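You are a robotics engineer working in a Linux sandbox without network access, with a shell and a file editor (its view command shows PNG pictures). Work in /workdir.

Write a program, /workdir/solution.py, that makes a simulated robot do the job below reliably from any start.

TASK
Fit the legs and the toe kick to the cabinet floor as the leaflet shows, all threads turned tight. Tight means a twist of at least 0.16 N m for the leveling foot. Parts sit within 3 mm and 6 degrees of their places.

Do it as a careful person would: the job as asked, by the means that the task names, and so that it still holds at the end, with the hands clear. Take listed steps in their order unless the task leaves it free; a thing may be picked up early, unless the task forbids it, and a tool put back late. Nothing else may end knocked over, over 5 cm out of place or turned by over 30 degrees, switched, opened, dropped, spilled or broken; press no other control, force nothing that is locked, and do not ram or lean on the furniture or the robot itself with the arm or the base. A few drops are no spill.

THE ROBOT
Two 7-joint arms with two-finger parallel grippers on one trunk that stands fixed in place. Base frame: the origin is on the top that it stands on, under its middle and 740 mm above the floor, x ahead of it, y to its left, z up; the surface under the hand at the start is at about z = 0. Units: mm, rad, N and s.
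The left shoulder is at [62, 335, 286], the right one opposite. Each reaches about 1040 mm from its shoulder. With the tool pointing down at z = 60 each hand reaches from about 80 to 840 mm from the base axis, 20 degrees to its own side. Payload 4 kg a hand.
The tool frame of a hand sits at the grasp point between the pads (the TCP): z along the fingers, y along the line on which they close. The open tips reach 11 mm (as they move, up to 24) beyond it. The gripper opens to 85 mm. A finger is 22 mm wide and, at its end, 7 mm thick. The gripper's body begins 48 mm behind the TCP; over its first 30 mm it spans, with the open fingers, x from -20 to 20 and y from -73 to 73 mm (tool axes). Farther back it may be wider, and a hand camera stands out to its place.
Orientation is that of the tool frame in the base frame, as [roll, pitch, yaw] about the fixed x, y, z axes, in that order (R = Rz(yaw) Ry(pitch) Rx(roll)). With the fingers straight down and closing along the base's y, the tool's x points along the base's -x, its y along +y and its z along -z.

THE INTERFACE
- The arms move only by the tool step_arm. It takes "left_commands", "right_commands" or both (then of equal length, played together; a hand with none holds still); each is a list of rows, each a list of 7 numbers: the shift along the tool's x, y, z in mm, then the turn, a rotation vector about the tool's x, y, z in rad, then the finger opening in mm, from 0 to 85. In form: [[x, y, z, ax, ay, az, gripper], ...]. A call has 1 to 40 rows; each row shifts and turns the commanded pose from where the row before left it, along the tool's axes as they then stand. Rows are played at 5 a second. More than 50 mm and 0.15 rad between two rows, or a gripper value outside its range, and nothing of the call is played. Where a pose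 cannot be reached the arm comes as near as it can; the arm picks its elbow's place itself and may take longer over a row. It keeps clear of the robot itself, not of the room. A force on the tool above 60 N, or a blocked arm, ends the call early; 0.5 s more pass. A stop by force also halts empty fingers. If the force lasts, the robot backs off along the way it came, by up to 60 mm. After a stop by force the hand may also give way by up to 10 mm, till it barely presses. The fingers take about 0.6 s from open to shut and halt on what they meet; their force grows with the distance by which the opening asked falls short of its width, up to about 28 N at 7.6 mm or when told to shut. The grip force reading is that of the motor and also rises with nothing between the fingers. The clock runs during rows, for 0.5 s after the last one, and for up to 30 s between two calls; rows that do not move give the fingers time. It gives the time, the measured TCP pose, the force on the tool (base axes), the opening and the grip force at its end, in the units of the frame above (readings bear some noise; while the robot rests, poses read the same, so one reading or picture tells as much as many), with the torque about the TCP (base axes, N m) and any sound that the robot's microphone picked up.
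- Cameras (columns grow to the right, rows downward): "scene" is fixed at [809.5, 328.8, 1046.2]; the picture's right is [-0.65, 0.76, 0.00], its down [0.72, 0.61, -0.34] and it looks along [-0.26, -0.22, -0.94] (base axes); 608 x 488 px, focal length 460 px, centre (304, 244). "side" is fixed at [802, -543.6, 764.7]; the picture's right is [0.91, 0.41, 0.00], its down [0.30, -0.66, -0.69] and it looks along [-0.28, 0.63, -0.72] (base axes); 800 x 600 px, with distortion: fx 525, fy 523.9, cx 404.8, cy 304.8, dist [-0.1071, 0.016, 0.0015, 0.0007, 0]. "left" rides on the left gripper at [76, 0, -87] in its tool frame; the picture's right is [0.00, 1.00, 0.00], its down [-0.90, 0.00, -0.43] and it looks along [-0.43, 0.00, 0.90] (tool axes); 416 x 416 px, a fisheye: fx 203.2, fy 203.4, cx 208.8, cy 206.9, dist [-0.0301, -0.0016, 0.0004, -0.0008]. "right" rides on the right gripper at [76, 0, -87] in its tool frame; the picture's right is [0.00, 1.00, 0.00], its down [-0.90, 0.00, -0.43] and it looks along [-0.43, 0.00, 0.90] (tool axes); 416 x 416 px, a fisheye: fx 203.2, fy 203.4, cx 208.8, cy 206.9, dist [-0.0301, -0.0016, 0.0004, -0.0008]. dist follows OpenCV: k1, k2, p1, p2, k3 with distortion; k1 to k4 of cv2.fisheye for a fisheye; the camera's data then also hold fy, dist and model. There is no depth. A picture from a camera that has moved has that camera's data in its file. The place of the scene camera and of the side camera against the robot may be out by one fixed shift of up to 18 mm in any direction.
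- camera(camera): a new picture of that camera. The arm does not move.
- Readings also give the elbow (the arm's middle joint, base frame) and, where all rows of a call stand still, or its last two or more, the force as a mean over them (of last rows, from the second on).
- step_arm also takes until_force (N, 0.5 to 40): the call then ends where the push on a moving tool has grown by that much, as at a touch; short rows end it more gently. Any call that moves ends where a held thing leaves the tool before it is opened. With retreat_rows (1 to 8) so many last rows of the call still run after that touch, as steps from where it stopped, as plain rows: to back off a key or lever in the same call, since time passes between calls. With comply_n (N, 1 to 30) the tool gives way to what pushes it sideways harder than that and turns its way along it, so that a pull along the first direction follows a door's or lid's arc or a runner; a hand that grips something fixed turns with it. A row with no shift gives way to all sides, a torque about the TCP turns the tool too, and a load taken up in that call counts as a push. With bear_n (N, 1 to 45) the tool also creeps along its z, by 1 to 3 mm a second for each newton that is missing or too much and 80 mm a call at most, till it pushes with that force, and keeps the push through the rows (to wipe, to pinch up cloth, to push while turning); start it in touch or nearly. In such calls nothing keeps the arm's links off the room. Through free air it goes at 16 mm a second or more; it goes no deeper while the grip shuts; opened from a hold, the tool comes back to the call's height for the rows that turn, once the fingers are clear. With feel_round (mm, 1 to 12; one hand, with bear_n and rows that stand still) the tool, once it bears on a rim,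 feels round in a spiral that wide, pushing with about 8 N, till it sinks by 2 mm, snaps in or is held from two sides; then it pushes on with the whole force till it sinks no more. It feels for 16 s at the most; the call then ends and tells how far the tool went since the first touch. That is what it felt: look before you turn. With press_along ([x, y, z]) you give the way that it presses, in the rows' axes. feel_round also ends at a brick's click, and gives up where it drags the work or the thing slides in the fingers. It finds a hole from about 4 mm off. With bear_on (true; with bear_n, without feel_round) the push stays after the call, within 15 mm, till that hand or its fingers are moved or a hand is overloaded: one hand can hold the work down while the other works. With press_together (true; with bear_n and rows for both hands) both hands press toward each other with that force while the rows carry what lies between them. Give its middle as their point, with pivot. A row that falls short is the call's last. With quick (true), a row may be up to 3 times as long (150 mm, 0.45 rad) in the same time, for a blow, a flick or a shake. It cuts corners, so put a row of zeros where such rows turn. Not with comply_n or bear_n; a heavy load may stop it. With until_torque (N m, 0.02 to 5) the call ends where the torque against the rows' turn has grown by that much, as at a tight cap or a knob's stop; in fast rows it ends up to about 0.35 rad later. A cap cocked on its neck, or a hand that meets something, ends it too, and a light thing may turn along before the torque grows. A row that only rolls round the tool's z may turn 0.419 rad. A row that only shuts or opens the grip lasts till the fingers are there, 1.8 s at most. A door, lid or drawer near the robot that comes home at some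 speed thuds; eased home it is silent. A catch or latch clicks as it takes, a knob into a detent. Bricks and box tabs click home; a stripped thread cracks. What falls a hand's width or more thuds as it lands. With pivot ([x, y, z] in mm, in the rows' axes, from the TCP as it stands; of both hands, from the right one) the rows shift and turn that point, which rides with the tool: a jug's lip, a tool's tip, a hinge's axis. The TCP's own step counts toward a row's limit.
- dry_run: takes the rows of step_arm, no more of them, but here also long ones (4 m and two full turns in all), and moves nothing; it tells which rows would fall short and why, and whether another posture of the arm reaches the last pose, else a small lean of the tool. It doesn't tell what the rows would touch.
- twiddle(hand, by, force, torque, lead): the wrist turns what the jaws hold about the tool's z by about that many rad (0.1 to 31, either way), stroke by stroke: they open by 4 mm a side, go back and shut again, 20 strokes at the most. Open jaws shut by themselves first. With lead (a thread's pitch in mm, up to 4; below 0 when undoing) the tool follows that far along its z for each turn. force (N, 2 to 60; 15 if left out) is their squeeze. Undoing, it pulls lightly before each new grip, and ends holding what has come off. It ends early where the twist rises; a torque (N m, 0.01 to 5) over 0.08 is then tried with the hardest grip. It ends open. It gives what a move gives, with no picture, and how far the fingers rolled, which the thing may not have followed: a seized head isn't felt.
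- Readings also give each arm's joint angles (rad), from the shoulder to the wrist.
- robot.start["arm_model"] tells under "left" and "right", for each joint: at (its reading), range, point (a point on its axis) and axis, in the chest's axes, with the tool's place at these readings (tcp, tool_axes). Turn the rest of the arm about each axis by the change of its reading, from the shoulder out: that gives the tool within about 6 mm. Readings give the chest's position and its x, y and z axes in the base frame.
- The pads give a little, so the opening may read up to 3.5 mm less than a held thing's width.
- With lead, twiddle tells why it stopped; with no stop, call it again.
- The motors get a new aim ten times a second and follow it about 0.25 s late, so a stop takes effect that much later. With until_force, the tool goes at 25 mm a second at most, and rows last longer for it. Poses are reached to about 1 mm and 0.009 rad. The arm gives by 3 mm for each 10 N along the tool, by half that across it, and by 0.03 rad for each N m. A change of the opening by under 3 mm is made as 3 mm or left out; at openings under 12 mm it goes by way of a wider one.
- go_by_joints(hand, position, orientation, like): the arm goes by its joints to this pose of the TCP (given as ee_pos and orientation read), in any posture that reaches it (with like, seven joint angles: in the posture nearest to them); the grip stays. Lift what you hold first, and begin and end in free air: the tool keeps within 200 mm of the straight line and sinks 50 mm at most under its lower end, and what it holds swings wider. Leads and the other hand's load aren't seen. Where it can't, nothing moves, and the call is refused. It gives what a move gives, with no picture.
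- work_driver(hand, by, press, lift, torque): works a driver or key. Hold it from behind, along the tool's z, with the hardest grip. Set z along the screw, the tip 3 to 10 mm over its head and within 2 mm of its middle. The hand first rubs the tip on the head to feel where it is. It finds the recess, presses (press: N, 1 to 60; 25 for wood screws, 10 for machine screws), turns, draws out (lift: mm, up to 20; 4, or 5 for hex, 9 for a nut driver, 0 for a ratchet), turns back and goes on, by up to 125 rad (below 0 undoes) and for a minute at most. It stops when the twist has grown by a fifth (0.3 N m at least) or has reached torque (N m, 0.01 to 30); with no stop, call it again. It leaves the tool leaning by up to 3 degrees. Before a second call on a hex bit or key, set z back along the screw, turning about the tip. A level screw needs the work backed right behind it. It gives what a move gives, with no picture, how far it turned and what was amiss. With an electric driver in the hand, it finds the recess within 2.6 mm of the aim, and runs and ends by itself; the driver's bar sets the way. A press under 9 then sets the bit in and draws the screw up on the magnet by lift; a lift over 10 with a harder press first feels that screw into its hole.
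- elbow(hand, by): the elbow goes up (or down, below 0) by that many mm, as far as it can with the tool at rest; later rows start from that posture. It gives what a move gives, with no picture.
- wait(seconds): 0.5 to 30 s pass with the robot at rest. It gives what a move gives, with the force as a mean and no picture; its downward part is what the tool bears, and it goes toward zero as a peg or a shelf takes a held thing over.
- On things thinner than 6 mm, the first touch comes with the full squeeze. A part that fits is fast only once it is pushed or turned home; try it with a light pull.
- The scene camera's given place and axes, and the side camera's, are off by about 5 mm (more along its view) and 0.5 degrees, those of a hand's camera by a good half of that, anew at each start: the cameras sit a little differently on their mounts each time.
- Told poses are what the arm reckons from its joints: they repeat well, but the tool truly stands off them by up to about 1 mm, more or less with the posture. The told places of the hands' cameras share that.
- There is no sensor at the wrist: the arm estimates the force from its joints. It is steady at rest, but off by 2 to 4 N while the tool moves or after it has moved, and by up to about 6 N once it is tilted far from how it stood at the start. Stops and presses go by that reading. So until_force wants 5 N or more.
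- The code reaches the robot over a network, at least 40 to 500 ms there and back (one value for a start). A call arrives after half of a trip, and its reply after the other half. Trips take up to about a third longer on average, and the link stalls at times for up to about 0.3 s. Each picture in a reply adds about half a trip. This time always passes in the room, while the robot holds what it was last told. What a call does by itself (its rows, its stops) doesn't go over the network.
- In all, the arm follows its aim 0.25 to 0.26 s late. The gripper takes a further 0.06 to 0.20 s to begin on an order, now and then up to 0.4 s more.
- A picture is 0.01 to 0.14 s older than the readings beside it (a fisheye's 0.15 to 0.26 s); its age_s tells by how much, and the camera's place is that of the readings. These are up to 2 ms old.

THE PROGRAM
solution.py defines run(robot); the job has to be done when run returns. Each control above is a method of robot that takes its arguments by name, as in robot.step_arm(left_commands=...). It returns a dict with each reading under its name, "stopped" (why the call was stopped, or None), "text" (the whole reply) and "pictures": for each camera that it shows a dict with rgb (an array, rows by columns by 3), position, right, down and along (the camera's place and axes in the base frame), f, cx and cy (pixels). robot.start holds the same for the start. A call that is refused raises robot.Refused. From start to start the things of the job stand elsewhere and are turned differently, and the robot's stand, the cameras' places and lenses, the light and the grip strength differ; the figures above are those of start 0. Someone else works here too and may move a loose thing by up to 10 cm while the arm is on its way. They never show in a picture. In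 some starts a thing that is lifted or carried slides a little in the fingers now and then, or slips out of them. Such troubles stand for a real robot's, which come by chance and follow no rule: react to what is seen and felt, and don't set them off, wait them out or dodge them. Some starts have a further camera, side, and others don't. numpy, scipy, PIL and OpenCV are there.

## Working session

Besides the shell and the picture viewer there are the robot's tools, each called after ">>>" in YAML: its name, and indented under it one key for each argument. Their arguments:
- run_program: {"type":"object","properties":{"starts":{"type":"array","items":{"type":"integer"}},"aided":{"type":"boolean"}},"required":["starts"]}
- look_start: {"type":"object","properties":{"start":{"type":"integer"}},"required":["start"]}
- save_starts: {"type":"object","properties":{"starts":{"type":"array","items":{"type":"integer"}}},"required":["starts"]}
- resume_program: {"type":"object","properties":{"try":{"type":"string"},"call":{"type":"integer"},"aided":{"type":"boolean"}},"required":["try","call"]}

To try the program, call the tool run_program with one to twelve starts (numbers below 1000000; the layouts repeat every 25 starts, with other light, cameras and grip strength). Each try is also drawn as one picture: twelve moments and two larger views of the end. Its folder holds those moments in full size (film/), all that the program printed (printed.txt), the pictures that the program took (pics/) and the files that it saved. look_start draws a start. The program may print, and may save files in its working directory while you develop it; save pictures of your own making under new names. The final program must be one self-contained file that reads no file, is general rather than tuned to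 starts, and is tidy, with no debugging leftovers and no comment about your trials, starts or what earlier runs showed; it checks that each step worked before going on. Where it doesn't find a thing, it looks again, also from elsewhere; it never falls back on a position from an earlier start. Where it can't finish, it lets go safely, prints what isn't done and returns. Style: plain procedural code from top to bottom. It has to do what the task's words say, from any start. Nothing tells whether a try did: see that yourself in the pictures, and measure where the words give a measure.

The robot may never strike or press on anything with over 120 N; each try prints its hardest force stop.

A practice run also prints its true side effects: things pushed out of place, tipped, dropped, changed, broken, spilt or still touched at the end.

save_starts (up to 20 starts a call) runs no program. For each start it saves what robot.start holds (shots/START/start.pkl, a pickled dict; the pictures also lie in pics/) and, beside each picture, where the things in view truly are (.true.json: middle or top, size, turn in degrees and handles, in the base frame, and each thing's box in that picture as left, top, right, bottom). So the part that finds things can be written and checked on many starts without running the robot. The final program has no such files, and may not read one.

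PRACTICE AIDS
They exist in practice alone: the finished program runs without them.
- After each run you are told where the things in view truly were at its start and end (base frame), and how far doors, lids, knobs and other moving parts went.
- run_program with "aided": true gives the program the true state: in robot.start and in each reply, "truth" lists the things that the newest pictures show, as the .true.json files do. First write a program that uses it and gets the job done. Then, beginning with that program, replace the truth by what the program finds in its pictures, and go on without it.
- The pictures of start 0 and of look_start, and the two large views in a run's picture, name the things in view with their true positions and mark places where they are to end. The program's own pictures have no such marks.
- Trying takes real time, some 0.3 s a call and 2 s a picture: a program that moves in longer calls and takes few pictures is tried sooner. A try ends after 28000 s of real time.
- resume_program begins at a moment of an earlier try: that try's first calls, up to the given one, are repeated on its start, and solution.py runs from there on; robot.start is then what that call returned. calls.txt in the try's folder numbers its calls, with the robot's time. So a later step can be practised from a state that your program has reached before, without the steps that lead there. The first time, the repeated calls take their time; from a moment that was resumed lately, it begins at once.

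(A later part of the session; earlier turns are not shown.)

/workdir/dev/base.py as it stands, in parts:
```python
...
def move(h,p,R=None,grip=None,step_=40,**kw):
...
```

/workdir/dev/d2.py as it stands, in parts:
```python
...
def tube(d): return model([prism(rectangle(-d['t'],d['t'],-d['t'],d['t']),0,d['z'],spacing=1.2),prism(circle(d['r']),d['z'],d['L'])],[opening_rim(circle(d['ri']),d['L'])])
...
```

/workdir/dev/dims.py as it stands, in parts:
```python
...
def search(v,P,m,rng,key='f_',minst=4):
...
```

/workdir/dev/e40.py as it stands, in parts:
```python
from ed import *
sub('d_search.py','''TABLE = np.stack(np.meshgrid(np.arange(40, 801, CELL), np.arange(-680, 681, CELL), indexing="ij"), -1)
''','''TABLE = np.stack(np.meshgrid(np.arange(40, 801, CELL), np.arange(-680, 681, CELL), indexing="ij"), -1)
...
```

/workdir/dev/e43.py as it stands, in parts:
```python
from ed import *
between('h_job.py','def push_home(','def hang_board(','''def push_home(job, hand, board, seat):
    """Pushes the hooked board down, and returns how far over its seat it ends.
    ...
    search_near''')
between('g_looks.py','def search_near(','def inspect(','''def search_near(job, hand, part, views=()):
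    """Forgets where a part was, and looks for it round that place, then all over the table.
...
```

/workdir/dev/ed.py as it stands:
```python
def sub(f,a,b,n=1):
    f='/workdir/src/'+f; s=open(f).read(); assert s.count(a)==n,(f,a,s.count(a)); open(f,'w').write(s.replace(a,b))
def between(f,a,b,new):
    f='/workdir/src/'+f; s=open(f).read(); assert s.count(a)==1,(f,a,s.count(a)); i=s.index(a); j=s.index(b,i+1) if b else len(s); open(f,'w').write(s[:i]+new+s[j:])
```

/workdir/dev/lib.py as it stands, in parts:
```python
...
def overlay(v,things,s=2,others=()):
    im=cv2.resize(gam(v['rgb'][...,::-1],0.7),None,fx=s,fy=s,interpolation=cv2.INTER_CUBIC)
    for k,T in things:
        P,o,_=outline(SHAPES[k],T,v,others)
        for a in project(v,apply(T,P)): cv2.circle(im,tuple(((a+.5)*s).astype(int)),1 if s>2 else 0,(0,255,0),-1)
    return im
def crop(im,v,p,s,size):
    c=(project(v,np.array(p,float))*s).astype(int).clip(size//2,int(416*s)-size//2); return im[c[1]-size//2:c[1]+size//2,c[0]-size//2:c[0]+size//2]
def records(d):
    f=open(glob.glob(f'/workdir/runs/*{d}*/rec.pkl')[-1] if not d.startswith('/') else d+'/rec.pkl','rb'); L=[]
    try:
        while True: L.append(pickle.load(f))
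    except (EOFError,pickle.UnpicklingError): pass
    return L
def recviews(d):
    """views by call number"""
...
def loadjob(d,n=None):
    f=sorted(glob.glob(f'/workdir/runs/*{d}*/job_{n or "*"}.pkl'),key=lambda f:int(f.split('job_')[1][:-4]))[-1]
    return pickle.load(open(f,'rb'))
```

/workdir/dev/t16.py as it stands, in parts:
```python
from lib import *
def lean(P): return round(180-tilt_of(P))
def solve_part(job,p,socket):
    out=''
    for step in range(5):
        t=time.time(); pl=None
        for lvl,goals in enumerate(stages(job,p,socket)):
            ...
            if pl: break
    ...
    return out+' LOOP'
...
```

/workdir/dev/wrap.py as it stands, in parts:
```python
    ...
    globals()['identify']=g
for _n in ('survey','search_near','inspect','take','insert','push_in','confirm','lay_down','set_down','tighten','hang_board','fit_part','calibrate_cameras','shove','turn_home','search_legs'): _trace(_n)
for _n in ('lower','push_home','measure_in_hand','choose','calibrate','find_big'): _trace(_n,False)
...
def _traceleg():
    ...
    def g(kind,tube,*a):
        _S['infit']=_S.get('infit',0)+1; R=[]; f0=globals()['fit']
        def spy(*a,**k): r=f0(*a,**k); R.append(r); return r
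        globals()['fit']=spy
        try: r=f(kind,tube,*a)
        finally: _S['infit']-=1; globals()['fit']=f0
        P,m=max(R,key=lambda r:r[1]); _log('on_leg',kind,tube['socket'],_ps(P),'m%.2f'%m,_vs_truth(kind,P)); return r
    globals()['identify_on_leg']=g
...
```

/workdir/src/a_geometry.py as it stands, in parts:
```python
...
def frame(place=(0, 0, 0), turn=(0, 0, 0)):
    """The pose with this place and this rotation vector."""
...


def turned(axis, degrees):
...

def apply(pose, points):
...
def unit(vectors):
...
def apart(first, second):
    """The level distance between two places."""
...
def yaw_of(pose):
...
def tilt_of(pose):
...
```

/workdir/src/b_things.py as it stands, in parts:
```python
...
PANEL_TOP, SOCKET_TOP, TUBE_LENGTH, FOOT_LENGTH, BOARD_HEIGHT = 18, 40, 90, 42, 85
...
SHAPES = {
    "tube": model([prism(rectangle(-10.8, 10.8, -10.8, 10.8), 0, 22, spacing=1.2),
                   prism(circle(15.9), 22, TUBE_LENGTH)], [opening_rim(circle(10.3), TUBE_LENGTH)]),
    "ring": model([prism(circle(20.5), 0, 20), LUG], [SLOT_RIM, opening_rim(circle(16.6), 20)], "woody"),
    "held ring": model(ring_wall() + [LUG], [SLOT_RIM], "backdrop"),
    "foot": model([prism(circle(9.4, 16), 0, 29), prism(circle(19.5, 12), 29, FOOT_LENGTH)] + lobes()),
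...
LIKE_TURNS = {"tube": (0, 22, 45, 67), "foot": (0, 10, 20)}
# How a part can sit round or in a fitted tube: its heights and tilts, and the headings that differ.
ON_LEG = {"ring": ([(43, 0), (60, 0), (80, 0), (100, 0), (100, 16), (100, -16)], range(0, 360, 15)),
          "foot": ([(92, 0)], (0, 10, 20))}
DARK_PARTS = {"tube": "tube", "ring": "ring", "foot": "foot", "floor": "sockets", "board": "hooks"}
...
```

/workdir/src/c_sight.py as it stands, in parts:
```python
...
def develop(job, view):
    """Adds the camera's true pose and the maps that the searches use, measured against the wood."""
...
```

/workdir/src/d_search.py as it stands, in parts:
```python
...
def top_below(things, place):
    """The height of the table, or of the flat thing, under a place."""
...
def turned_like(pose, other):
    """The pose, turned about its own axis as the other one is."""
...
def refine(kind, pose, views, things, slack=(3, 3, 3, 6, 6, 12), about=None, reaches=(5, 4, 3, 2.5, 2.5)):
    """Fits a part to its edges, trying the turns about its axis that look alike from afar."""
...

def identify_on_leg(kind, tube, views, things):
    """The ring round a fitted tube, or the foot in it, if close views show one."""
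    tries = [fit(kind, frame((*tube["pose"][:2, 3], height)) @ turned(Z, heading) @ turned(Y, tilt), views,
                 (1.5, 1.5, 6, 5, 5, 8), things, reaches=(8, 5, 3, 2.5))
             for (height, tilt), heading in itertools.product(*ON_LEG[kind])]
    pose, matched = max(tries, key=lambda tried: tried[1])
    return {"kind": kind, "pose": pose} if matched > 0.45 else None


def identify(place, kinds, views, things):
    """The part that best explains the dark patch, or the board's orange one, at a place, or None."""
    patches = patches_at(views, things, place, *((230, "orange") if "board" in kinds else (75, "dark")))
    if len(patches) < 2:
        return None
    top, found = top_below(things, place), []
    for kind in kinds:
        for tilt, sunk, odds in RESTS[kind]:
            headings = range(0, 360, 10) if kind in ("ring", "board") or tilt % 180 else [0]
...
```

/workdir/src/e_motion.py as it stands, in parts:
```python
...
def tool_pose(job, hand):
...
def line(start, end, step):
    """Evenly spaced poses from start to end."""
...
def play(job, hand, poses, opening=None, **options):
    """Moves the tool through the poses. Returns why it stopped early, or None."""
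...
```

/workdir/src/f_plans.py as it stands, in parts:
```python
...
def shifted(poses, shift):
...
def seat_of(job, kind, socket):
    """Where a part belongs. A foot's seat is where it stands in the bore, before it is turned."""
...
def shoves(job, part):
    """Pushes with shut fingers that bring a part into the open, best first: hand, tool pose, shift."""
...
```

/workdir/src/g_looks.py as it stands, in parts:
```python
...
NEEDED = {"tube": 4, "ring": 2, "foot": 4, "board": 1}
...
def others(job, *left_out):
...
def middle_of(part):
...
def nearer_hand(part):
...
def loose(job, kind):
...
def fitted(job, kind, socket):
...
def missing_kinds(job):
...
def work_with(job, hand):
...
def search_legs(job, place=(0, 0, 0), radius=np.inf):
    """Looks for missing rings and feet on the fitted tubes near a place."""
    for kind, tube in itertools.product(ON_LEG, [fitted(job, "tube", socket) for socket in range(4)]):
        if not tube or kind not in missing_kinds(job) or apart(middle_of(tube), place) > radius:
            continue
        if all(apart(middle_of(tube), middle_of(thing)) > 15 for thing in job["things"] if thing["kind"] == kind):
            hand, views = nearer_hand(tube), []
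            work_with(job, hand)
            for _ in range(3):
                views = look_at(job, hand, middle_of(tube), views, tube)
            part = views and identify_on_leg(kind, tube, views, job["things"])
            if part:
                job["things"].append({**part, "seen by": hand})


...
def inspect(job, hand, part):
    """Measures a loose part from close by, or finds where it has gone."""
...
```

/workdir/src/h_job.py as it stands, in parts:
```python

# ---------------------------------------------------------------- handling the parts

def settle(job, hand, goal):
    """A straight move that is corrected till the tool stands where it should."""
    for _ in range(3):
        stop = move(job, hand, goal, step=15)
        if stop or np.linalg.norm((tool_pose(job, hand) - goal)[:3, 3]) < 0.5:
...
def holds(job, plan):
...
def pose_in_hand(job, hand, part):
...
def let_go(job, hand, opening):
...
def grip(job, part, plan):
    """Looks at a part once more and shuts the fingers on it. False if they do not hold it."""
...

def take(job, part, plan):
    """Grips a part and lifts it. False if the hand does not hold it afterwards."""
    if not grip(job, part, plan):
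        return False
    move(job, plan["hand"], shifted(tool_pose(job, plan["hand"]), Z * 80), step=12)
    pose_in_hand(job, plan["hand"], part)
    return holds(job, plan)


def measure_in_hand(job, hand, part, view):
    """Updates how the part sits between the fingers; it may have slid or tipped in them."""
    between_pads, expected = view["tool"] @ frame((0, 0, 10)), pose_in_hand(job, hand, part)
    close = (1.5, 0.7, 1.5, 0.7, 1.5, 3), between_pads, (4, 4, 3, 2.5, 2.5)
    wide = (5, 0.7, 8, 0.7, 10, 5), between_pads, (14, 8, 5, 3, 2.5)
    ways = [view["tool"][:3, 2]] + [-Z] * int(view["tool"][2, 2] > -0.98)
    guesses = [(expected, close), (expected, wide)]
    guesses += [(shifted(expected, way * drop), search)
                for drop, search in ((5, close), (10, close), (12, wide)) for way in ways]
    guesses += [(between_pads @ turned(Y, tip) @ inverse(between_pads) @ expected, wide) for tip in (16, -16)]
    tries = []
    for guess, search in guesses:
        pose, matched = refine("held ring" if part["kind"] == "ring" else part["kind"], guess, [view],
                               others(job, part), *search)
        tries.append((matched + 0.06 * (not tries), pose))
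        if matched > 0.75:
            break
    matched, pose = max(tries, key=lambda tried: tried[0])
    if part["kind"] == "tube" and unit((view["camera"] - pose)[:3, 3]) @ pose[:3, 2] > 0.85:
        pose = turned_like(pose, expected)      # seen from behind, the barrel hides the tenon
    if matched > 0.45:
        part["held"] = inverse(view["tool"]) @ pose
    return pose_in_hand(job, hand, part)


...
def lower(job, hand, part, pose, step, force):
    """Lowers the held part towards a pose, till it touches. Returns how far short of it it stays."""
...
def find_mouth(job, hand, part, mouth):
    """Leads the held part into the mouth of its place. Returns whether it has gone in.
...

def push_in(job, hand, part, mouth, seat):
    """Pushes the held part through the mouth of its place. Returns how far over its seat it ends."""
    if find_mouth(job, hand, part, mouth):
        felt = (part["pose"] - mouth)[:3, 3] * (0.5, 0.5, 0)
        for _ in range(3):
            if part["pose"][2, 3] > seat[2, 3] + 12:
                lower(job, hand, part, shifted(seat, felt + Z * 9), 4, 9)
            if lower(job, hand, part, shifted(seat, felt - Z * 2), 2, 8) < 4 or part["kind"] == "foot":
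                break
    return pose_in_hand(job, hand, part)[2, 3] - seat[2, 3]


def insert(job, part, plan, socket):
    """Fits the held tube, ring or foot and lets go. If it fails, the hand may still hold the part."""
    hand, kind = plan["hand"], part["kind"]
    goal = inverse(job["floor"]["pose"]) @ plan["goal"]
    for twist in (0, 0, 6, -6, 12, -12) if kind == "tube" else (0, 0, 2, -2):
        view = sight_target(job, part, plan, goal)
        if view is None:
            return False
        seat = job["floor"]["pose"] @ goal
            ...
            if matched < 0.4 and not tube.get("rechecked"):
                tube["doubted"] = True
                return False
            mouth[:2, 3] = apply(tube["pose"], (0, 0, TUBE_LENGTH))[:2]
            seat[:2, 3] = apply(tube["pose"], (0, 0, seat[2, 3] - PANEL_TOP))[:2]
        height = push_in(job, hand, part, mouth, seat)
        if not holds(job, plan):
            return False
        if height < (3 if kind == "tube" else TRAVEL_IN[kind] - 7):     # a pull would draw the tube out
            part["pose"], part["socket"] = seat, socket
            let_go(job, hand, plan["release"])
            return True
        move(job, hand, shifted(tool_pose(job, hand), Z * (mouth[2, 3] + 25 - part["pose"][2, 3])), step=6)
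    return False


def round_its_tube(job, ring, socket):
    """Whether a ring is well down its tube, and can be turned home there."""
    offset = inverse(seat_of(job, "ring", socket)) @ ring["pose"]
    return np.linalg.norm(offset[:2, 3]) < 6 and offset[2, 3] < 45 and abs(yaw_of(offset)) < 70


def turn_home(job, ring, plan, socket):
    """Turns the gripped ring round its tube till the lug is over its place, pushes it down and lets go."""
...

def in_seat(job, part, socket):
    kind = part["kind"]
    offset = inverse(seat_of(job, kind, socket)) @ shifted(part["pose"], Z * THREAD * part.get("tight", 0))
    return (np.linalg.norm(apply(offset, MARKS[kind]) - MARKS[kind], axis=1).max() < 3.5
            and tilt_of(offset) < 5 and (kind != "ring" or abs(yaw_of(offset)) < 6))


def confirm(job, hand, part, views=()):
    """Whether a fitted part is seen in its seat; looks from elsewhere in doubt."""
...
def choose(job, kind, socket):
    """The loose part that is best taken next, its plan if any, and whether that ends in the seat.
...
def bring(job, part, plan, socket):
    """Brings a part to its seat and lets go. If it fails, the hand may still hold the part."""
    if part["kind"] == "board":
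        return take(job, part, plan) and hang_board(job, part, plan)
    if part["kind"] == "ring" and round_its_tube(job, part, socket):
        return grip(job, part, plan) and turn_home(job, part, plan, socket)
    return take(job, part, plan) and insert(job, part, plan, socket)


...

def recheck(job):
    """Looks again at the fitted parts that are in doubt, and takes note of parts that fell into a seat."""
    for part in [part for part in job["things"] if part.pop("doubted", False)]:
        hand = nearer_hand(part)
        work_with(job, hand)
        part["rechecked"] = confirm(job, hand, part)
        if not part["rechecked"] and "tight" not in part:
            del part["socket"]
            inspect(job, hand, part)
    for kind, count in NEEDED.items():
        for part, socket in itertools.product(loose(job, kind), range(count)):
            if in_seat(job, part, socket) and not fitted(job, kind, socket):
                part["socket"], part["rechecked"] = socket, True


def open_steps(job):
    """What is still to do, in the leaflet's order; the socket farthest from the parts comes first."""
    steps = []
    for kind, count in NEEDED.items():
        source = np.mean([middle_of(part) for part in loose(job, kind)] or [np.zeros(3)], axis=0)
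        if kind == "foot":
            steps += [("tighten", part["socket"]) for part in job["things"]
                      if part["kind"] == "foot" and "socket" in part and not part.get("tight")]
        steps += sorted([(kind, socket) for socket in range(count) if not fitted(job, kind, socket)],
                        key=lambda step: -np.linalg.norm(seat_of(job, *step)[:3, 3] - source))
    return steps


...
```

>>> resume_program:
  try: "030_start116"
  call: 281
  aided: true

```text
start 116: the program ran to its end; ended at 795 s after 12 calls; force stops 0; side effects: none; picture: runs/031_start116/film.png
truly, at the start (base frame, mm): cabinet floor middle [510.0, -20.0, 23.0], turned 90.0 degrees; leg tube middle [647.0, -243.0, 45.0], turned -70.0 degrees; leg tube middle [397.0, -484.0, 45.0], turned 59.0 degrees; leg tube middle [465.0, -365.0, 49.0], turned 90.0 degrees; leg tube middle [256.0, -246.0, 45.0], turned -140.0 degrees; toe kick ring middle [598.0, 390.0, 44.0], turned 90.0 degrees; toe kick ring middle [513.0, 390.0, 44.0], turned 90.0 degrees; toe kick board middle [385.0, 295.0, 77.0], turned 90.0 degrees; leveling foot middle [520.0, 511.0, 21.0], turned -1.0 degrees; leveling foot middle [599.0, 500.0, 21.0], turned -15.0 degrees; leveling foot middle [515.0, 220.0, 27.0], turned 90.0 degrees; leveling foot middle [515.0, 305.0, 27.0], turned 90.0 degrees; foot rack middle [500.0, 305.0, 26.0], turned 90.0 degrees; cabinet leg leaflet middle [202.0, 19.0, 133.0], turned 89.0 degrees; leg stand middle [510.0, -320.0, 10.0], turned 90.0 degrees
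truly, at the end (base frame, mm): cabinet floor middle [509.0, -21.0, 23.0], turned 90.0 degrees; leg tube middle [582.0, 84.0, 63.0], turned -90.0 degrees; leg tube middle [581.0, -126.0, 63.0], turned -180.0 degrees; leg tube middle [437.0, 84.0, 63.0], turned -180.0 degrees; leg tube middle [437.0, -126.0, 63.0], turned 178.0 degrees; toe kick ring middle [589.0, -126.0, 50.0], turned 89.0 degrees; toe kick ring middle [590.0, 84.0, 50.0], turned 90.0 degrees; toe kick board middle [385.0, 295.0, 77.0], turned 90.0 degrees; leveling foot middle [581.0, -126.0, 101.0], turned -137.0 degrees; leveling foot middle [437.0, -126.0, 101.0], turned -123.0 degrees; leveling foot middle [515.0, 220.0, 27.0], turned 90.0 degrees; leveling foot middle [515.0, 305.0, 27.0], turned 90.0 degrees; leg stand middle [510.0, -320.0, 10.0], turned 90.0 degrees; foot rack middle [500.0, 305.0, 26.0], turned 90.0 degrees; cabinet leg leaflet middle [202.0, 19.0, 133.0], turned 89.0 degrees
282 step_arm 694.3 [580.6, -126.7, 163.8]
283 step_arm 696.4 [581.2, -126.5, 138.4]
284 step_arm 697.5 [581.2, -126.6, 138.3]
285 step_arm 698.7 [581.2, -126.5, 139.3]
286 step_arm 699.8 [582.2, -126.1, 138.1]
287 twiddle 763.7 [579.8, -125.5, 131.4]
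287 [('loor', [509, -21, 23], 0), ('tube', [582, 84, 63], 0), ('tube', [581, -126, 63], 0), ('tube', [437, 84, 63], 0), ('tube', [437, -126, 63], 0), ('ring', [589, -126, 50], 0), ('ring', [590, 84, 50], 0)]
288 twiddle 791.1 [581.4, -126.7, 130.1]
288 [('loor', [509, -21, 23], 0), ('tube', [582, 84, 63], 0), ('tube', [581, -126, 63], 0), ('tube', [437, 84, 63], 0), ('tube', [437, -126, 63], 0), ('ring', [589, -126, 50], 0), ('ring', [590, 84, 50], 0)]
289 step_arm 792.5 [581.4, -126.7, 130.1]
290 step_arm 794.2 [580.5, -127.4, 190.2]
290 [('loor', [509, -21, 23], 0), ('tube', [582, 84, 63], 0), ('tube', [581, -126, 63], 0), ('tube', [437, 84, 63], 0), ('tube', [437, -126, 63], 0), ('ring', [589, -126, 50], 0), ('ring', [590, 84, 50], 0)]
```

```bash
cd /workdir/dev; cat > t40.py <<'E'
import re,glob,numpy as np
rows=[]
for f in sorted(glob.glob('/workdir/runs/02[2-5]*/log.txt')+glob.glob('/workdir/runs/030*/log.txt')):
    lean=None; fits=[]; 
    L=open(f).read().split('\n')
    for i,l in enumerate(L):
        m=re.search(r'> (insert|lay_down) tube.*lean(\d+)>',l)
        if m: lean=int(m[2]); fits=[]
        m=re.search(r'refine tube 1 \(.*\|y(\S+) t(\S+)\) m(\S+)',l)
        if m: fits.append((float(m[3])+0.06*(not fits),float(m[1]),l))
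        m=re.search(r'< measure_in_hand \w+ tube\(.*?\|y(\S+) t',l)
        if m and fits:
            b=max(fits); d=(b[1]-float(m[1])+45)%90-45
            nxt=next((x for x in L[i:i+14] if '< push_in' in x),'')
            t=re.search(r'dyaw (\S+)',b[2])
            rows.append((lean,d,b[0],f.split('/')[-2],l[1:7],nxt.split('=>')[-1],t and t[1])); fits=[]
for lean in sorted({r[0] for r in rows}):
    d=np.array([r[1] for r in rows if r[0]==lean]); print(lean,len(d),'median abs',np.median(abs(d)).round(1),'p90',np.percentile(abs(d),90).round(1))
    for r in rows:
        if r[0]==lean and abs(r[1])>2.5: print('    ',r)
E
python3 t40.py
```

```text
(no output)
```

```bash
cd /workdir/dev; ls /workdir/runs/025_start100 /workdir/runs/030_start112 | head -30; grep -n "insert tube\|measure_in_hand" /workdir/runs/030_start112/log.txt | head -5; cat t40.py | head -3; python3 - <<'E'
import glob
print(len(glob.glob('/workdir/runs/02[2-5]*/log.txt')))
E
```

```text
/workdir/runs/025_start100:
calls.txt
film.png
job_113.pkl
job_136.pkl
job_161.pkl
job_178.pkl
job_199.pkl
job_223.pkl
job_247.pkl
job_262.pkl
job_287.pkl
job_299.pkl
job_322.pkl
job_335.pkl
job_359.pkl
job_371.pkl
job_390.pkl
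job_64.pkl
job_88.pkl
log.txt
printed.txt
solution.py

/workdir/runs/030_start112:
calls.txt
film
film.png
job_123.pkl
job_148.pkl
38:[ 209.1 #81]     < measure_in_hand  right tube(425.8 136.5 75.2|y91.1 t0.3) view => (426.2 135.8 75.7|y91.1 t0.5)
59:[ 245.5 #105]     < measure_in_hand  right tube(541.4 138.7 75.2|y90.9 t0.3) view => (541.1 138.0 75.4|y90.9 t0.9)
70:[ 259.5 #114]     < measure_in_hand  right tube(539.9 139.2 75.7|y90.7 t0.2) view => (537.9 138.5 72.8|y90.7 t1.3)
92:[ 296.6 #139]     < measure_in_hand  right tube(542.7 -40.9 74.0|y1.1 t0.1) view => (541.3 -40.5 74.3|y1.1 t0.6)
114:[ 334.4 #164]     < measure_in_hand  right tube(397.7 -41.9 75.0|y0.5 t0.3) view => (397.5 -42.1 75.5|y0.5 t0.3)
import re,glob,numpy as np
rows=[]
for f in sorted(glob.glob('/workdir/runs/02[2-5]*/log.txt')+glob.glob('/workdir/runs/030*/log.txt')):
40
```

```bash
cd /workdir/dev; sed -i 's/r.> (insert|lay_down) tube/r'"'"'> (insert|lay_down) +tube/; s/measure_in_hand \\w+ tube/measure_in_hand +\\w+ tube/' t40.py; python3 t40.py
```

```text
0 174 median abs 0.8 p90 11.4
     (0, -3.1000000000000014, 0.96, '022_start25', ' 236.2', ' 0.86', '1.6')
     (0, 24.19999999999999, 0.8400000000000001, '022_start25', ' 338.9', ' -0.12', '-0.4')
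     (0, 43.69999999999999, 0.9299999999999999, '022_start28', ' 304.3', ' -0.10', '3.1')
     (0, 43.20000000000002, 0.8899999999999999, '022_start33', ' 307.0', ' -0.28', '-1.2')
     (0, -22.299999999999983, 0.98, '022_start34', ' 424.8', ' 0.47', '-2.2')
     (0, -25.299999999999997, 0.8300000000000001, '022_start34', ' 456.1', ' 21.58', '-5.1')
     (0, 5.899999999999999, 0.97, '022_start34', ' 487.0', ' -0.27', '-2.1')
     (0, -23.099999999999994, 0.8700000000000001, '022_start36', ' 287.2', ' -0.43', '4.9')
     (0, -23.30000000000001, 0.53, '022_start39', ' 209.8', ' 19.90', '-29.9')
     (0, 34.599999999999994, 0.72, '022_start39', ' 240.8', ' 0.06', '-4.5')
     (0, -3.5, 0.9099999999999999, '022_start39', ' 326.9', ' -0.40', '7.1')
     (0, 7.699999999999989, 0.98, '022_start45', ' 325.3', ' -1.64', '-7.4')
     (0, -43.0, 0.78, '022_start49', ' 548.3', ' -0.13', '-1.0')
     (0, 23.19999999999999, 0.8400000000000001, '022_start52', ' 248.4', ' -0.52', '1.7')
     (0, -5.599999999999994, 0.94, '023_start26', ' 207.1', ' 20.14', '1.5')
     (0, -11.599999999999994, 0.84, '023_start26', ' 232.5', ' 21.20', '2.2')
     (0, -11.0, 0.88, '023_start26', ' 257.4', ' 22.35', '2.9')
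     (0, -8.799999999999997, 0.78, '023_start26', ' 275.6', ' 21.61', '3.8')
     (0, -21.39999999999999, 0.8899999999999999, '023_start26', ' 301.2', ' 0.80', '-7.6')
     (0, 5.200000000000003, 0.9099999999999999, '024_start30', ' 199.2', ' 21.88', '-1.5')
     (0, 5.6000000000000085, 0.8700000000000001, '024_start30', ' 226.9', ' 21.85', '-3.1')
     (0, 6.799999999999997, 0.8200000000000001, '024_start30', ' 252.3', ' 22.87', '-4.0')
     (0, 10.299999999999997, 0.83, '024_start30', ' 267.6', ' 21.93', '-3.3')
     (0, 7.599999999999994, 0.8600000000000001, '024_start30', ' 293.2', ' 22.77', '-6.0')
     (0, 7.400000000000006, 0.8300000000000001, '024_start30', ' 309.5', ' 0.59', '-6.5')
     (0, -5.5, 0.9299999999999999, '024_start39', ' 264.0', ' 20.16', '1.5')
     (0, -10.400000000000006, 0.82, '024_start39', ' 289.8', ' 20.95', '1.8')
     (0, -9.299999999999997, 0.83, '024_start39', ' 316.2', ' 21.98', '4.7')
     (0, -8.200000000000003, 0.8899999999999999, '024_start39', ' 332.2', ' 21.55', '5.1')
     (0, -11.699999999999989, 0.83, '024_start39', ' 358.6', ' 0.00', '1.9')
     (0, 4.3999999999999915, 1.0, '024_start45', ' 228.5', ' 20.27', '-0.9')
     (0, 9.100000000000009, 0.94, '024_start45', ' 255.1', ' 22.80', '-4.1')
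     (0, 21.89999999999999, 0.8899999999999999, '024_start45', ' 269.9', ' 22.31', '6.8')
     (0, 8.600000000000009, 0.8899999999999999, '024_start45', ' 298.0', ' 21.72', '-6.6')
     (0, 11.899999999999991, 0.89, '024_start45', ' 323.6', ' 22.88', '-2.2')
     (0, 23.299999999999997, 0.8400000000000001, '024_start45', ' 344.7', ' 1.29', '8.3')
     (0, -4.599999999999994, 0.8999999999999999, '025_start104', ' 390.8', ' 20.10', None)
     (0, -5.599999999999994, 0.9299999999999999, '025_start104', ' 419.8', ' 21.56', None)
     (0, -5.0, 0.81, '025_start104', ' 447.2', ' -0.07', None)
     (0, -3.6000000000000014, 0.9199999999999999, '025_start110', ' 321.0', ' 20.83', None)
     (0, -10.100000000000001, 0.88, '025_start110', ' 344.2', ' 21.73', None)
     (0, -10.399999999999999, 0.88, '025_start110', ' 367.4', '', None)
     (0, -10.100000000000001, 0.85, '025_start110', ' 400.2', ' 22.23', None)
     (0, -5.0, 0.8799999999999999, '025_start110', ' 417.2', ' 0.05', None)
     (0, 6.5, 0.94, '030_start120', ' 280.7', ' 22.09', None)
     (0, 7.299999999999997, 0.8899999999999999, '030_start120', ' 306.3', ' 21.59', None)
     (0, 7.700000000000003, 0.8899999999999999, '030_start120', ' 334.6', ' 22.81', None)
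     (0, 7.799999999999997, 0.8899999999999999, '030_start120', ' 351.5', ' 11.23', None)
     (0, -43.79999999999998, 0.49, '030_start120', ' 381.4', '', None)
     (0, -28.19999999999999, 0.84, '030_start120', ' 430.5', '', None)
10 50 median abs 0.4 p90 1.5
     (10, -21.700000000000003, 0.9099999999999999, '022_start39', ' 430.9', ' 20.95', '-34.2')
     (10, -44.7, 0.9099999999999999, '022_start39', ' 464.3', ' 21.51', '9.5')
20 7 median abs 0.6 p90 0.7
30 2 median abs 0.8 p90 1.1
45 11 median abs 0.6 p90 0.9
60 2 median abs 1.2 p90 1.8
90 1 median abs 0.0 p90 0.0
105 7 median abs 0.4 p90 0.9
```

```bash
cd /workdir/dev; cat > t41.py <<'E'
from lib import *
out=[]
for d in sorted(glob.glob('/workdir/runs/030_*')):
    L=records(d); last=L[0]
    for n,(name,k,r) in enumerate(L[1:],1):
        if isinstance(r,str) or name=='camera': continue
        if name=='step_arm':
            h='left' if 'left_commands' in k else 'right'
            dz=r[h+'_ee_pos'][2]-last[h+'_ee_pos'][2]
            if k[h+'_commands'][0][6]==0 and r[h+'_grip_width']>5 and 70<dz<90 and len(k[h+'_commands'])==8:
                out.append((r[h+'_grip_width'],last[h+'_force'][2],r[h+'_force'][2],tilt_of(tool_pose({'last':r},h))))
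        last=r
    del L
o=np.array(out)
for lo,hi in((5,15),(15,36),(36,43),(43,60)):
    s=o[(o[:,0]>lo)&(o[:,0]<=hi)]; print(lo,hi,len(s),'after',np.percentile(s[:,2],[0,5,50,95,100]),'diff',np.percentile(s[:,2]-s[:,1],[0,5,50,95,100]))
E
python3 t41.py
```

```text
5 15 10 after [-3.6  -3.51 -2.35 -1.12 -0.8 ] diff [-4.   -3.82 -2.95 -1.82 -1.5 ]
15 36 46 after [-3.8  -2.27 -1.1   0.2   0.7 ] diff [-3.3  -3.1  -1.35 -0.12  0.5 ]
36 43 22 after [-2.7  -2.5  -0.7   1.18  1.9 ] diff [-4.2  -3.46 -1.9  -0.11  0.  ]
43 60 46 after [-2.7 -2.3 -0.6  1.2  1.6] diff [-4.9  -3.6  -1.65  0.28  1.5 ]
```

```bash
cd /workdir/dev; cat > t42.py <<'E'
from lib import *
import re
for d in ('030_start120','030_start112','030_start115','030_start122'):
    V=recviews(d); job=loadjob(d); 
    for l in open(f'/workdir/runs/{d}/log.txt'):
        m=re.search(r'#(\d+)\].*< measure_in_hand +\w+ tube\((\S+) (\S+) (\S+)\|y(\S+) t(\S+)\).*=> \((\S+) (\S+) (\S+)\|',l)
        if not m or int(m[1])>(125 if '120' in d else 999): continue
        v=develop(job,V[int(m[1])]); P=frame([float(m[i]) for i in (7,8,9)])@turned(Z,float(m[5]))
        about=v['tool']@frame((0,0,10))
        res=[]
        for s in (3,6,12):
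            Q,mm=refine('tube',P,[v],[],(1.5,0.7,1.5,0.7,1.5,s),about,(4,4,3,2.5,2.5)); res.append('%.1f m%.2f'%((yaw_of(Q)-yaw_of(P)+45)%90-45,mm))
        print(d,m[1],'cos %.3f'%(unit((v['camera']-P)[:3,3])@P[:3,2]),res)
E
python3 t42.py
```

```text
030_start120 81 cos 0.908 ['0.2 m0.89', '0.2 m0.91', '0.3 m0.89']
030_start120 99 cos 0.908 ['6.3 m0.86', '6.7 m0.83', '6.8 m0.82']
030_start120 105 cos 0.908 ['7.7 m0.83', '8.0 m0.77', '7.8 m0.82']
030_start120 113 cos 0.906 ['7.4 m0.52', '8.8 m0.57', '9.1 m0.71']
030_start120 120 cos 0.925 ['8.0 m0.79', '10.3 m0.76', '10.4 m0.77']
030_start112 81 cos 0.912 ['1.2 m0.80', '1.0 m0.79', '1.0 m0.74']
030_start112 105 cos 0.952 ['-0.1 m0.90', '-0.4 m0.87', '-0.2 m0.89']
030_start112 114 cos 0.952 ['0.1 m0.87', '-0.0 m0.89', '0.3 m0.88']
030_start112 139 cos 0.912 ['0.9 m0.91', '0.9 m0.88', '0.9 m0.85']
030_start112 164 cos 0.863 ['0.3 m0.83', '0.3 m0.88', '0.4 m0.81']
030_start115 82 cos 0.916 ['-0.4 m0.74', '-0.1 m0.76', '-0.2 m0.77']
030_start115 108 cos 0.915 ['0.2 m0.75', '0.2 m0.76', '0.2 m0.81']
030_start115 131 cos 0.915 ['-1.0 m0.84', '-1.7 m0.80', '-1.2 m0.76']
030_start115 155 cos 0.862 ['-1.3 m0.84', '-1.9 m0.84', '-1.7 m0.82']
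030_start122 80 cos 0.905 ['0.9 m0.82', '1.1 m0.82', '1.4 m0.83']
030_start122 103 cos 0.908 ['-1.1 m0.82', '-1.1 m0.80', '-1.4 m0.86']
030_start122 128 cos 0.906 ['-0.8 m0.75', '-1.0 m0.80', '-1.1 m0.81']
030_start122 153 cos 0.905 ['-0.1 m0.79', '0.1 m0.78', '0.4 m0.82']
```

```bash
cd /workdir/dev; cat ed.py; cat > p2.py <<'E'
from ed import *
sub('h_job.py','close = (1.5, 0.7, 1.5, 0.7, 1.5, 3), between','close = (1.5, 0.7, 1.5, 0.7, 1.5, 5), between')
sub('h_job.py','wide = (5, 0.7, 8, 0.7, 10, 5), between','wide = (5, 0.7, 8, 0.7, 10, 7), between')
sub('h_job.py','@ pose[:3, 2] > 0.85:','@ pose[:3, 2] > 0.935:')
between('h_job.py','def take(job, part, plan):','def measure_in_hand(','''def take(job, part, plan):
    """Grips a part and lifts it. False if the hand does not hold it, and it alone, afterwards."""
    hand = plan["hand"]
    if not grip(job, part, plan):
        return False
    down = tool_pose(job, hand)
    move(job, hand, shifted(down, Z * 80), step=12)
    if holds(job, plan) and job["last"][hand + "_force"][2] < -HEAVIEST_PART:
        move(job, hand, down, step=4)
        pose_in_hand(job, hand, part)
        let_go(job, hand, plan["opening"])
        return False
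    pose_in_hand(job, hand, part)
    return holds(job, plan)


''')
sub('h_job.py','''# ---------------------------------------------------------------- handling the parts

''','''# ---------------------------------------------------------------- handling the parts

HEAVIEST_PART = 7       # in N, with the error of the force reading


''')
between('h_job.py','def push_in(job, hand, part, mouth, seat):','def insert(','''def push_in(job, hand, part, mouth, seat):
    """Pushes the held part through the mouth of its place. Returns how far over its seat it ends."""
    if find_mouth(job, hand, part, mouth):
        felt = turned_like(shifted(seat, (part["pose"] - mouth)[:3, 3] * (0.5, 0.5, 0)), part["pose"])
        for _ in range(3):
            if part["pose"][2, 3] > seat[2, 3] + 12:
                lower(job, hand, part, shifted(felt, Z * 9), 4, 9)
            if lower(job, hand, part, shifted(felt, -Z * 2), 2, 8) < 4 or part["kind"] == "foot":
                break
    return pose_in_hand(job, hand, part)[2, 3] - seat[2, 3]


''')
sub('h_job.py','''        if height < (3 if kind == "tube" else TRAVEL_IN[kind] - 7):     # a pull would draw the tube out
''','''        if height < TRAVEL_IN[kind] - 7:        # if it sticks, a pull would lift what it sticks in
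''')
between('h_job.py','def round_its_tube(','def in_seat(','''def half_in(job, part, socket):
    """Whether a part is well on its way into its seat, and can be pushed home from there."""
    offset = inverse(seat_of(job, part["kind"], socket)) @ part["pose"]
    return (np.linalg.norm(offset[:2, 3]) < 6 and offset[2, 3] < TRAVEL_IN[part["kind"]] * 2 / 3
            and tilt_of(offset) < 25 and (part["kind"] != "ring" or abs(yaw_of(offset)) < 70))


def press_home(job, part, plan, socket):
    """Pushes the gripped part down into its seat and lets go; a ring's lug is first turned over its place."""
    hand, seat = plan["hand"], seat_of(job, part["kind"], socket)
    seat[:2, 3] = pose_in_hand(job, hand, part)[:2, 3]
    if part["kind"] == "ring":
        over = shifted(seat, Z * max(8, part["pose"][2, 3] - SOCKET_TOP))
        play(job, hand, [pose @ inverse(part["held"]) for pose in line(part["pose"], over, 2)], until_force=12)
    else:
        seat = turned_like(seat, part["pose"])
    lower(job, hand, part, shifted(seat, -Z * 2), 2, 10)
    part["pose"], part["socket"] = seat, socket
    let_go(job, hand, plan["release"])
    return True


''')
sub('h_job.py','''    if part["kind"] == "ring" and round_its_tube(job, part, socket):
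        return grip(job, part, plan) and turn_home(job, part, plan, socket)
''','''    if half_in(job, part, socket) and part.get("failures", 0) % 4 < 3:
        return grip(job, part, plan) and press_home(job, part, plan, socket)
''')
between('h_job.py','def recheck(job):','def open_steps(','''def recheck(job):
    """Looks again at the fitted parts that are in doubt, and takes note of parts that fell into a seat."""
    for kind, count in NEEDED.items():
        for part in [part for part in job["things"] if part["kind"] == kind and part.pop("doubted", False)]:
            hand = nearer_hand(part)
            work_with(job, hand)
            part["rechecked"] = confirm(job, hand, part)
            if not part["rechecked"] and "tight" not in part:
                socket = part.pop("socket")
                for carried in ON_LEG if kind == "tube" else ():
                    (fitted(job, carried, socket) or {})["doubted"] = True
                inspect(job, hand, part)
        for part, socket in itertools.product(loose(job, kind), range(count)):
            if in_seat(job, part, socket) and not fitted(job, kind, socket):
                part["socket"], part["rechecked"] = socket, True


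''')
between('d_search.py','def identify_on_leg(','def identify(','''def identify_on_leg(kind, tube, views, things):
    """The ring round a tube, or the foot in it, if close views show one."""
    poses = [tube["pose"] @ frame((0, 0, along)) @ turned(Z, heading) @ turned(Y, tilt)
             for (along, tilt), heading in itertools.product(*ON_LEG[kind])]
    tries = [fit(kind, pose, views, (1.5, 1.5, 6, 5, 5, 8), things, pose @ frame(SHAPES[kind]["middle"]),
                 (8, 5, 3, 2.5)) for pose in poses if apply(pose, SHAPES[kind]["hull"])[:, 2].min() > -8]
    pose, matched = max(tries, key=lambda tried: tried[1], default=(None, 0))
    return {"kind": kind, "pose": pose} if matched > 0.45 else None


''')
sub('b_things.py','''# How a part can sit round or in a fitted tube: its heights and tilts, and the headings that differ.
ON_LEG = {"ring": ([(43, 0), (60, 0), (80, 0), (100, 0), (100, 16), (100, -16)], range(0, 360, 15)),
          "foot": ([(92, 0)], (0, 10, 20))}''','''# How a part can sit round or in a tube: how far along it and how tilted, and the headings that differ.
ON_LEG = {"ring": ([(25, 0), (42, 0), (62, 0), (82, 0), (82, 16), (82, -16)], range(0, 360, 15)),
          "foot": ([(74, 0)], (0, 10, 20))}''')
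sub('g_looks.py','''    """Looks for missing rings and feet on the fitted tubes near a place."""
    for kind, tube in itertools.product(ON_LEG, [fitted(job, "tube", socket) for socket in range(4)]):
        if not tube or kind not in missing_kinds(job) or apart(middle_of(tube), place) > radius:
            continue
        if all(apart(middle_of(tube), middle_of(thing)) > 15 for thing in job["things"] if thing["kind"] == kind):
''','''    """Looks for missing rings and feet on the tubes near a place."""
    for kind, tube in itertools.product(ON_LEG, [part for part in job["things"] if part["kind"] == "tube"]):
        if kind not in missing_kinds(job) or apart(middle_of(tube), place) > radius:
            continue
        if all(apart(middle_of(tube), middle_of(part)) > 15 for part in job["things"] if part["kind"] == kind):
''')
E
python3 p2.py; sed -i "s/'turn_home'/'press_home'/; s/tube\['socket'\]/tube.get('socket')/" wrap.py; cd ..; ./mk.sh dev/wrap.py
cd dev; cat > t43.py <<'E'
from lib import *
d='030_start116'
V=recviews(d); job=loadjob(d,373)
tube=loose(job,'tube')[0]; job['things']=others(job,fitted(job,'ring',0))
ims=[]
for ns in ((367,369,371),(375,377,379),(371,373,381)):
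    views=[develop(job,V[n]) for n in ns]
    t=time.time(); r=identify_on_leg('ring',tube,views,job['things']); print(ns,r and (r['pose'][:3,3],(inverse(tube['pose'])@r['pose'])[:3,3]),time.time()-t)
    print('foot',identify_on_leg('foot',tube,views,job['things']))
    if r:
        print(fit('ring',r['pose'],views,(1,)*6,job['things'])[1],'tube',refine('tube',tube['pose'],views,others(job,tube))[1],refine('tube',tube['pose'],views,others(job,tube)+[r])[1]); ring=r
        ims+=[crop(overlay(v,[('ring',r['pose']),('tube',tube['pose'])],3),v,middle_of(tube),3,400) for v in views]
cv2.imwrite('/workdir/v.png',np.vstack([np.hstack(ims[i:i+3]) for i in range(0,len(ims),3)]))
job['things'].append(ring)
t=time.time(); p,plan,direct=choose(job,'tube',0); print(plan and (plan['hand'],plan['cost'],plan['opening'],plan['grip'],plan['goal']),time.time()-t)
E
python3 t43.py
```

```text
def sub(f,a,b,n=1):
    f='/workdir/src/'+f; s=open(f).read(); assert s.count(a)==n,(f,a,s.count(a)); open(f,'w').write(s.replace(a,b))
def between(f,a,b,new):
    f='/workdir/src/'+f; s=open(f).read(); assert s.count(a)==1,(f,a,s.count(a)); i=s.index(a); j=s.index(b,i+1) if b else len(s); open(f,'w').write(s[:i]+new+s[j:])
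(367, 369, 371) (array([492.42, 122.74,  37.6 ]), array([ 0.27,  1.27, 33.97])) 7.8972861766815186
foot None
0.74140686 tube 0.5705857 0.6635872
(375, 377, 379) (array([493.23, 122.4 ,  38.36]), array([ 0.23,  2.19, 33.24])) 11.44186520576477
foot None
0.6841992 tube 0.5845806 0.6550188
(371, 373, 381) (array([491.47, 122.81,  37.14]), array([ 0.67,  0.49, 34.54])) 7.626568555831909
foot None
0.86459607 tube 0.59975386 0.66569644
None 30.24497652053833
```

View /workdir/v.png

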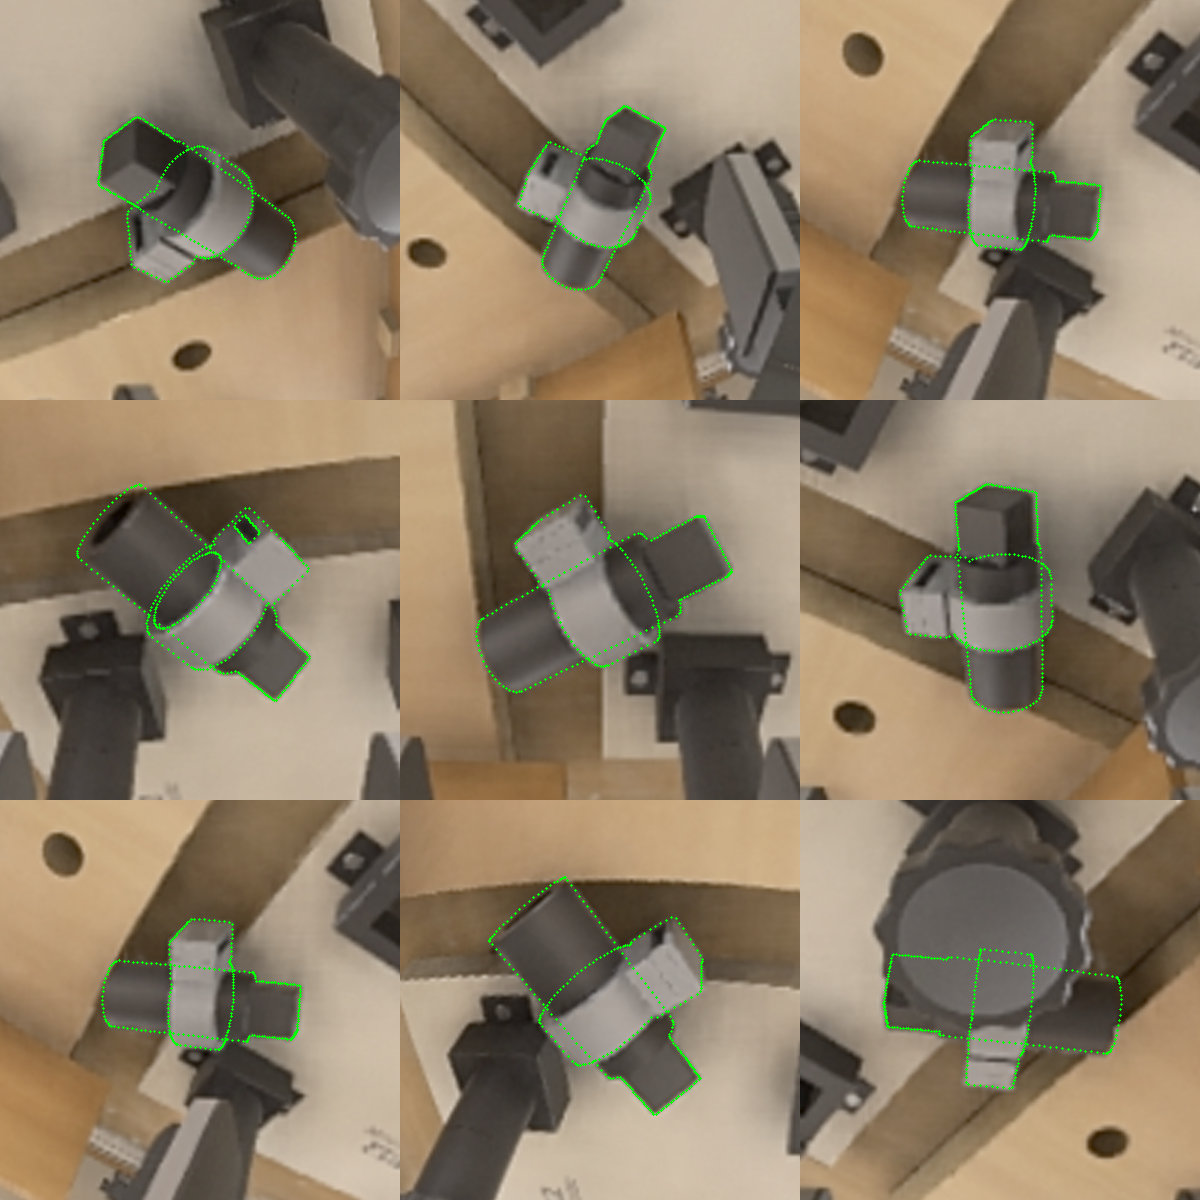

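```bash
cd /workdir/dev; cat > t44.py <<'E'
from lib import *
d='030_start116'
V=recviews(d); job=loadjob(d,373)
tube=loose(job,'tube')[0]; job['things']=others(job,fitted(job,'ring',0))
views=[develop(job,V[n]) for n in (371,373,381)]
ring=identify_on_leg('ring',tube,views,job['things']); job['things'].append(ring)
pickle.dump(job,open('job116.pkl','wb'))
print('with ring',[(h,t[:3,3],s) for h,t,s in itertools.islice(shoves(job,tube),3)])
job['things']=others(job,ring)
print('without',[(h,t[:3,3],s) for h,t,s in itertools.islice(shoves(job,tube),3)])
print(middle_of(tube),top_below(job['things'],middle_of(tube)))
E
python3 t44.py; cat t23.py | head -60
```

```text
with ring []
without []
[486.07 131.77  36.39] 0
from t7 import *
from t16 import solve_part
import t16
def free(job,p,pose):
    pts=apply(pose,SHAPES[p['kind']]['edges'][:,0])
    return all(distance_to(SHAPES[t['kind']],t['pose'],pts).min()>-0.5 for t in others(job,p))
if sys.argv[1]=='layouts':
  for s in map(int,sys.argv[2:]):
    job=world(s); out=f'{s}:'
    for kind,socks in (('tube',[0,2,1,3]),('ring',[1,0]),('foot',[1,3,0,2]),('board',[0])):
        for p in sorted([t for t in job['things'] if t['kind']==kind],key=lambda p:tilt_of(p['pose'])):
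            so=socks.pop(0); at=p['pose'][:2,3].round(); tl=round(tilt_of(p['pose'])); r=solve_part(job,p,so)
            if not r.startswith(' [L0') or ' 0>0' not in r and float(r.split(' c')[1].split()[0])>4: out+=f' {kind}{at}t{tl}{r}'
            p['pose']=shifted(seat_of(job,kind,so),-12*Z*(kind=='foot')); p['socket']=so
    print(out,flush=True)
else:
  kind=sys.argv[1]; tilt=int(sys.argv[2]); rng=np.random.default_rng(int(sys.argv[3]))
  for trial in range(int(sys.argv[4])):
    s=rng.integers(25); job=world(s); n=rng.integers(NEEDED[kind]); order=[0,2,1,3] if kind!='ring' else [1,0]
    for k in NEEDED:
        for i,p in enumerate([t for t in job['things'] if t['kind']==k]):
            if k==kind and i==n: break
            so=(order if k!='ring' else [1,0])[i]; p['pose']=shifted(seat_of(job,k,so),-12*Z*(k=='foot')); p['socket']=so
        if k==kind: break
    o=p['pose'][:3,3]
    while True:
        place=o+(job['floor']['pose'][:3,3]-o)*rng.choice([0,rng.uniform(0,1.2)])+rng.normal(0,45,3)
        pose=resting(kind,place,top_below(job['things'],place),rng.uniform(0,360),tilt,rng.uniform(0,360) if kind!='ring' else -9)
        if free(job,p,pose) and place[0]<700: break
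    p['pose']=pose
    if len(sys.argv)>5:
        if str(trial) in sys.argv[5:]: pickle.dump((job,p,order[n]),open(f'/tmp/case_{kind}_{trial}.pkl','wb'))
        continue
    print(s,n,place[:2].round(),top_below(job['things'],place),solve_part(job,p,order[n]),flush=True)
```

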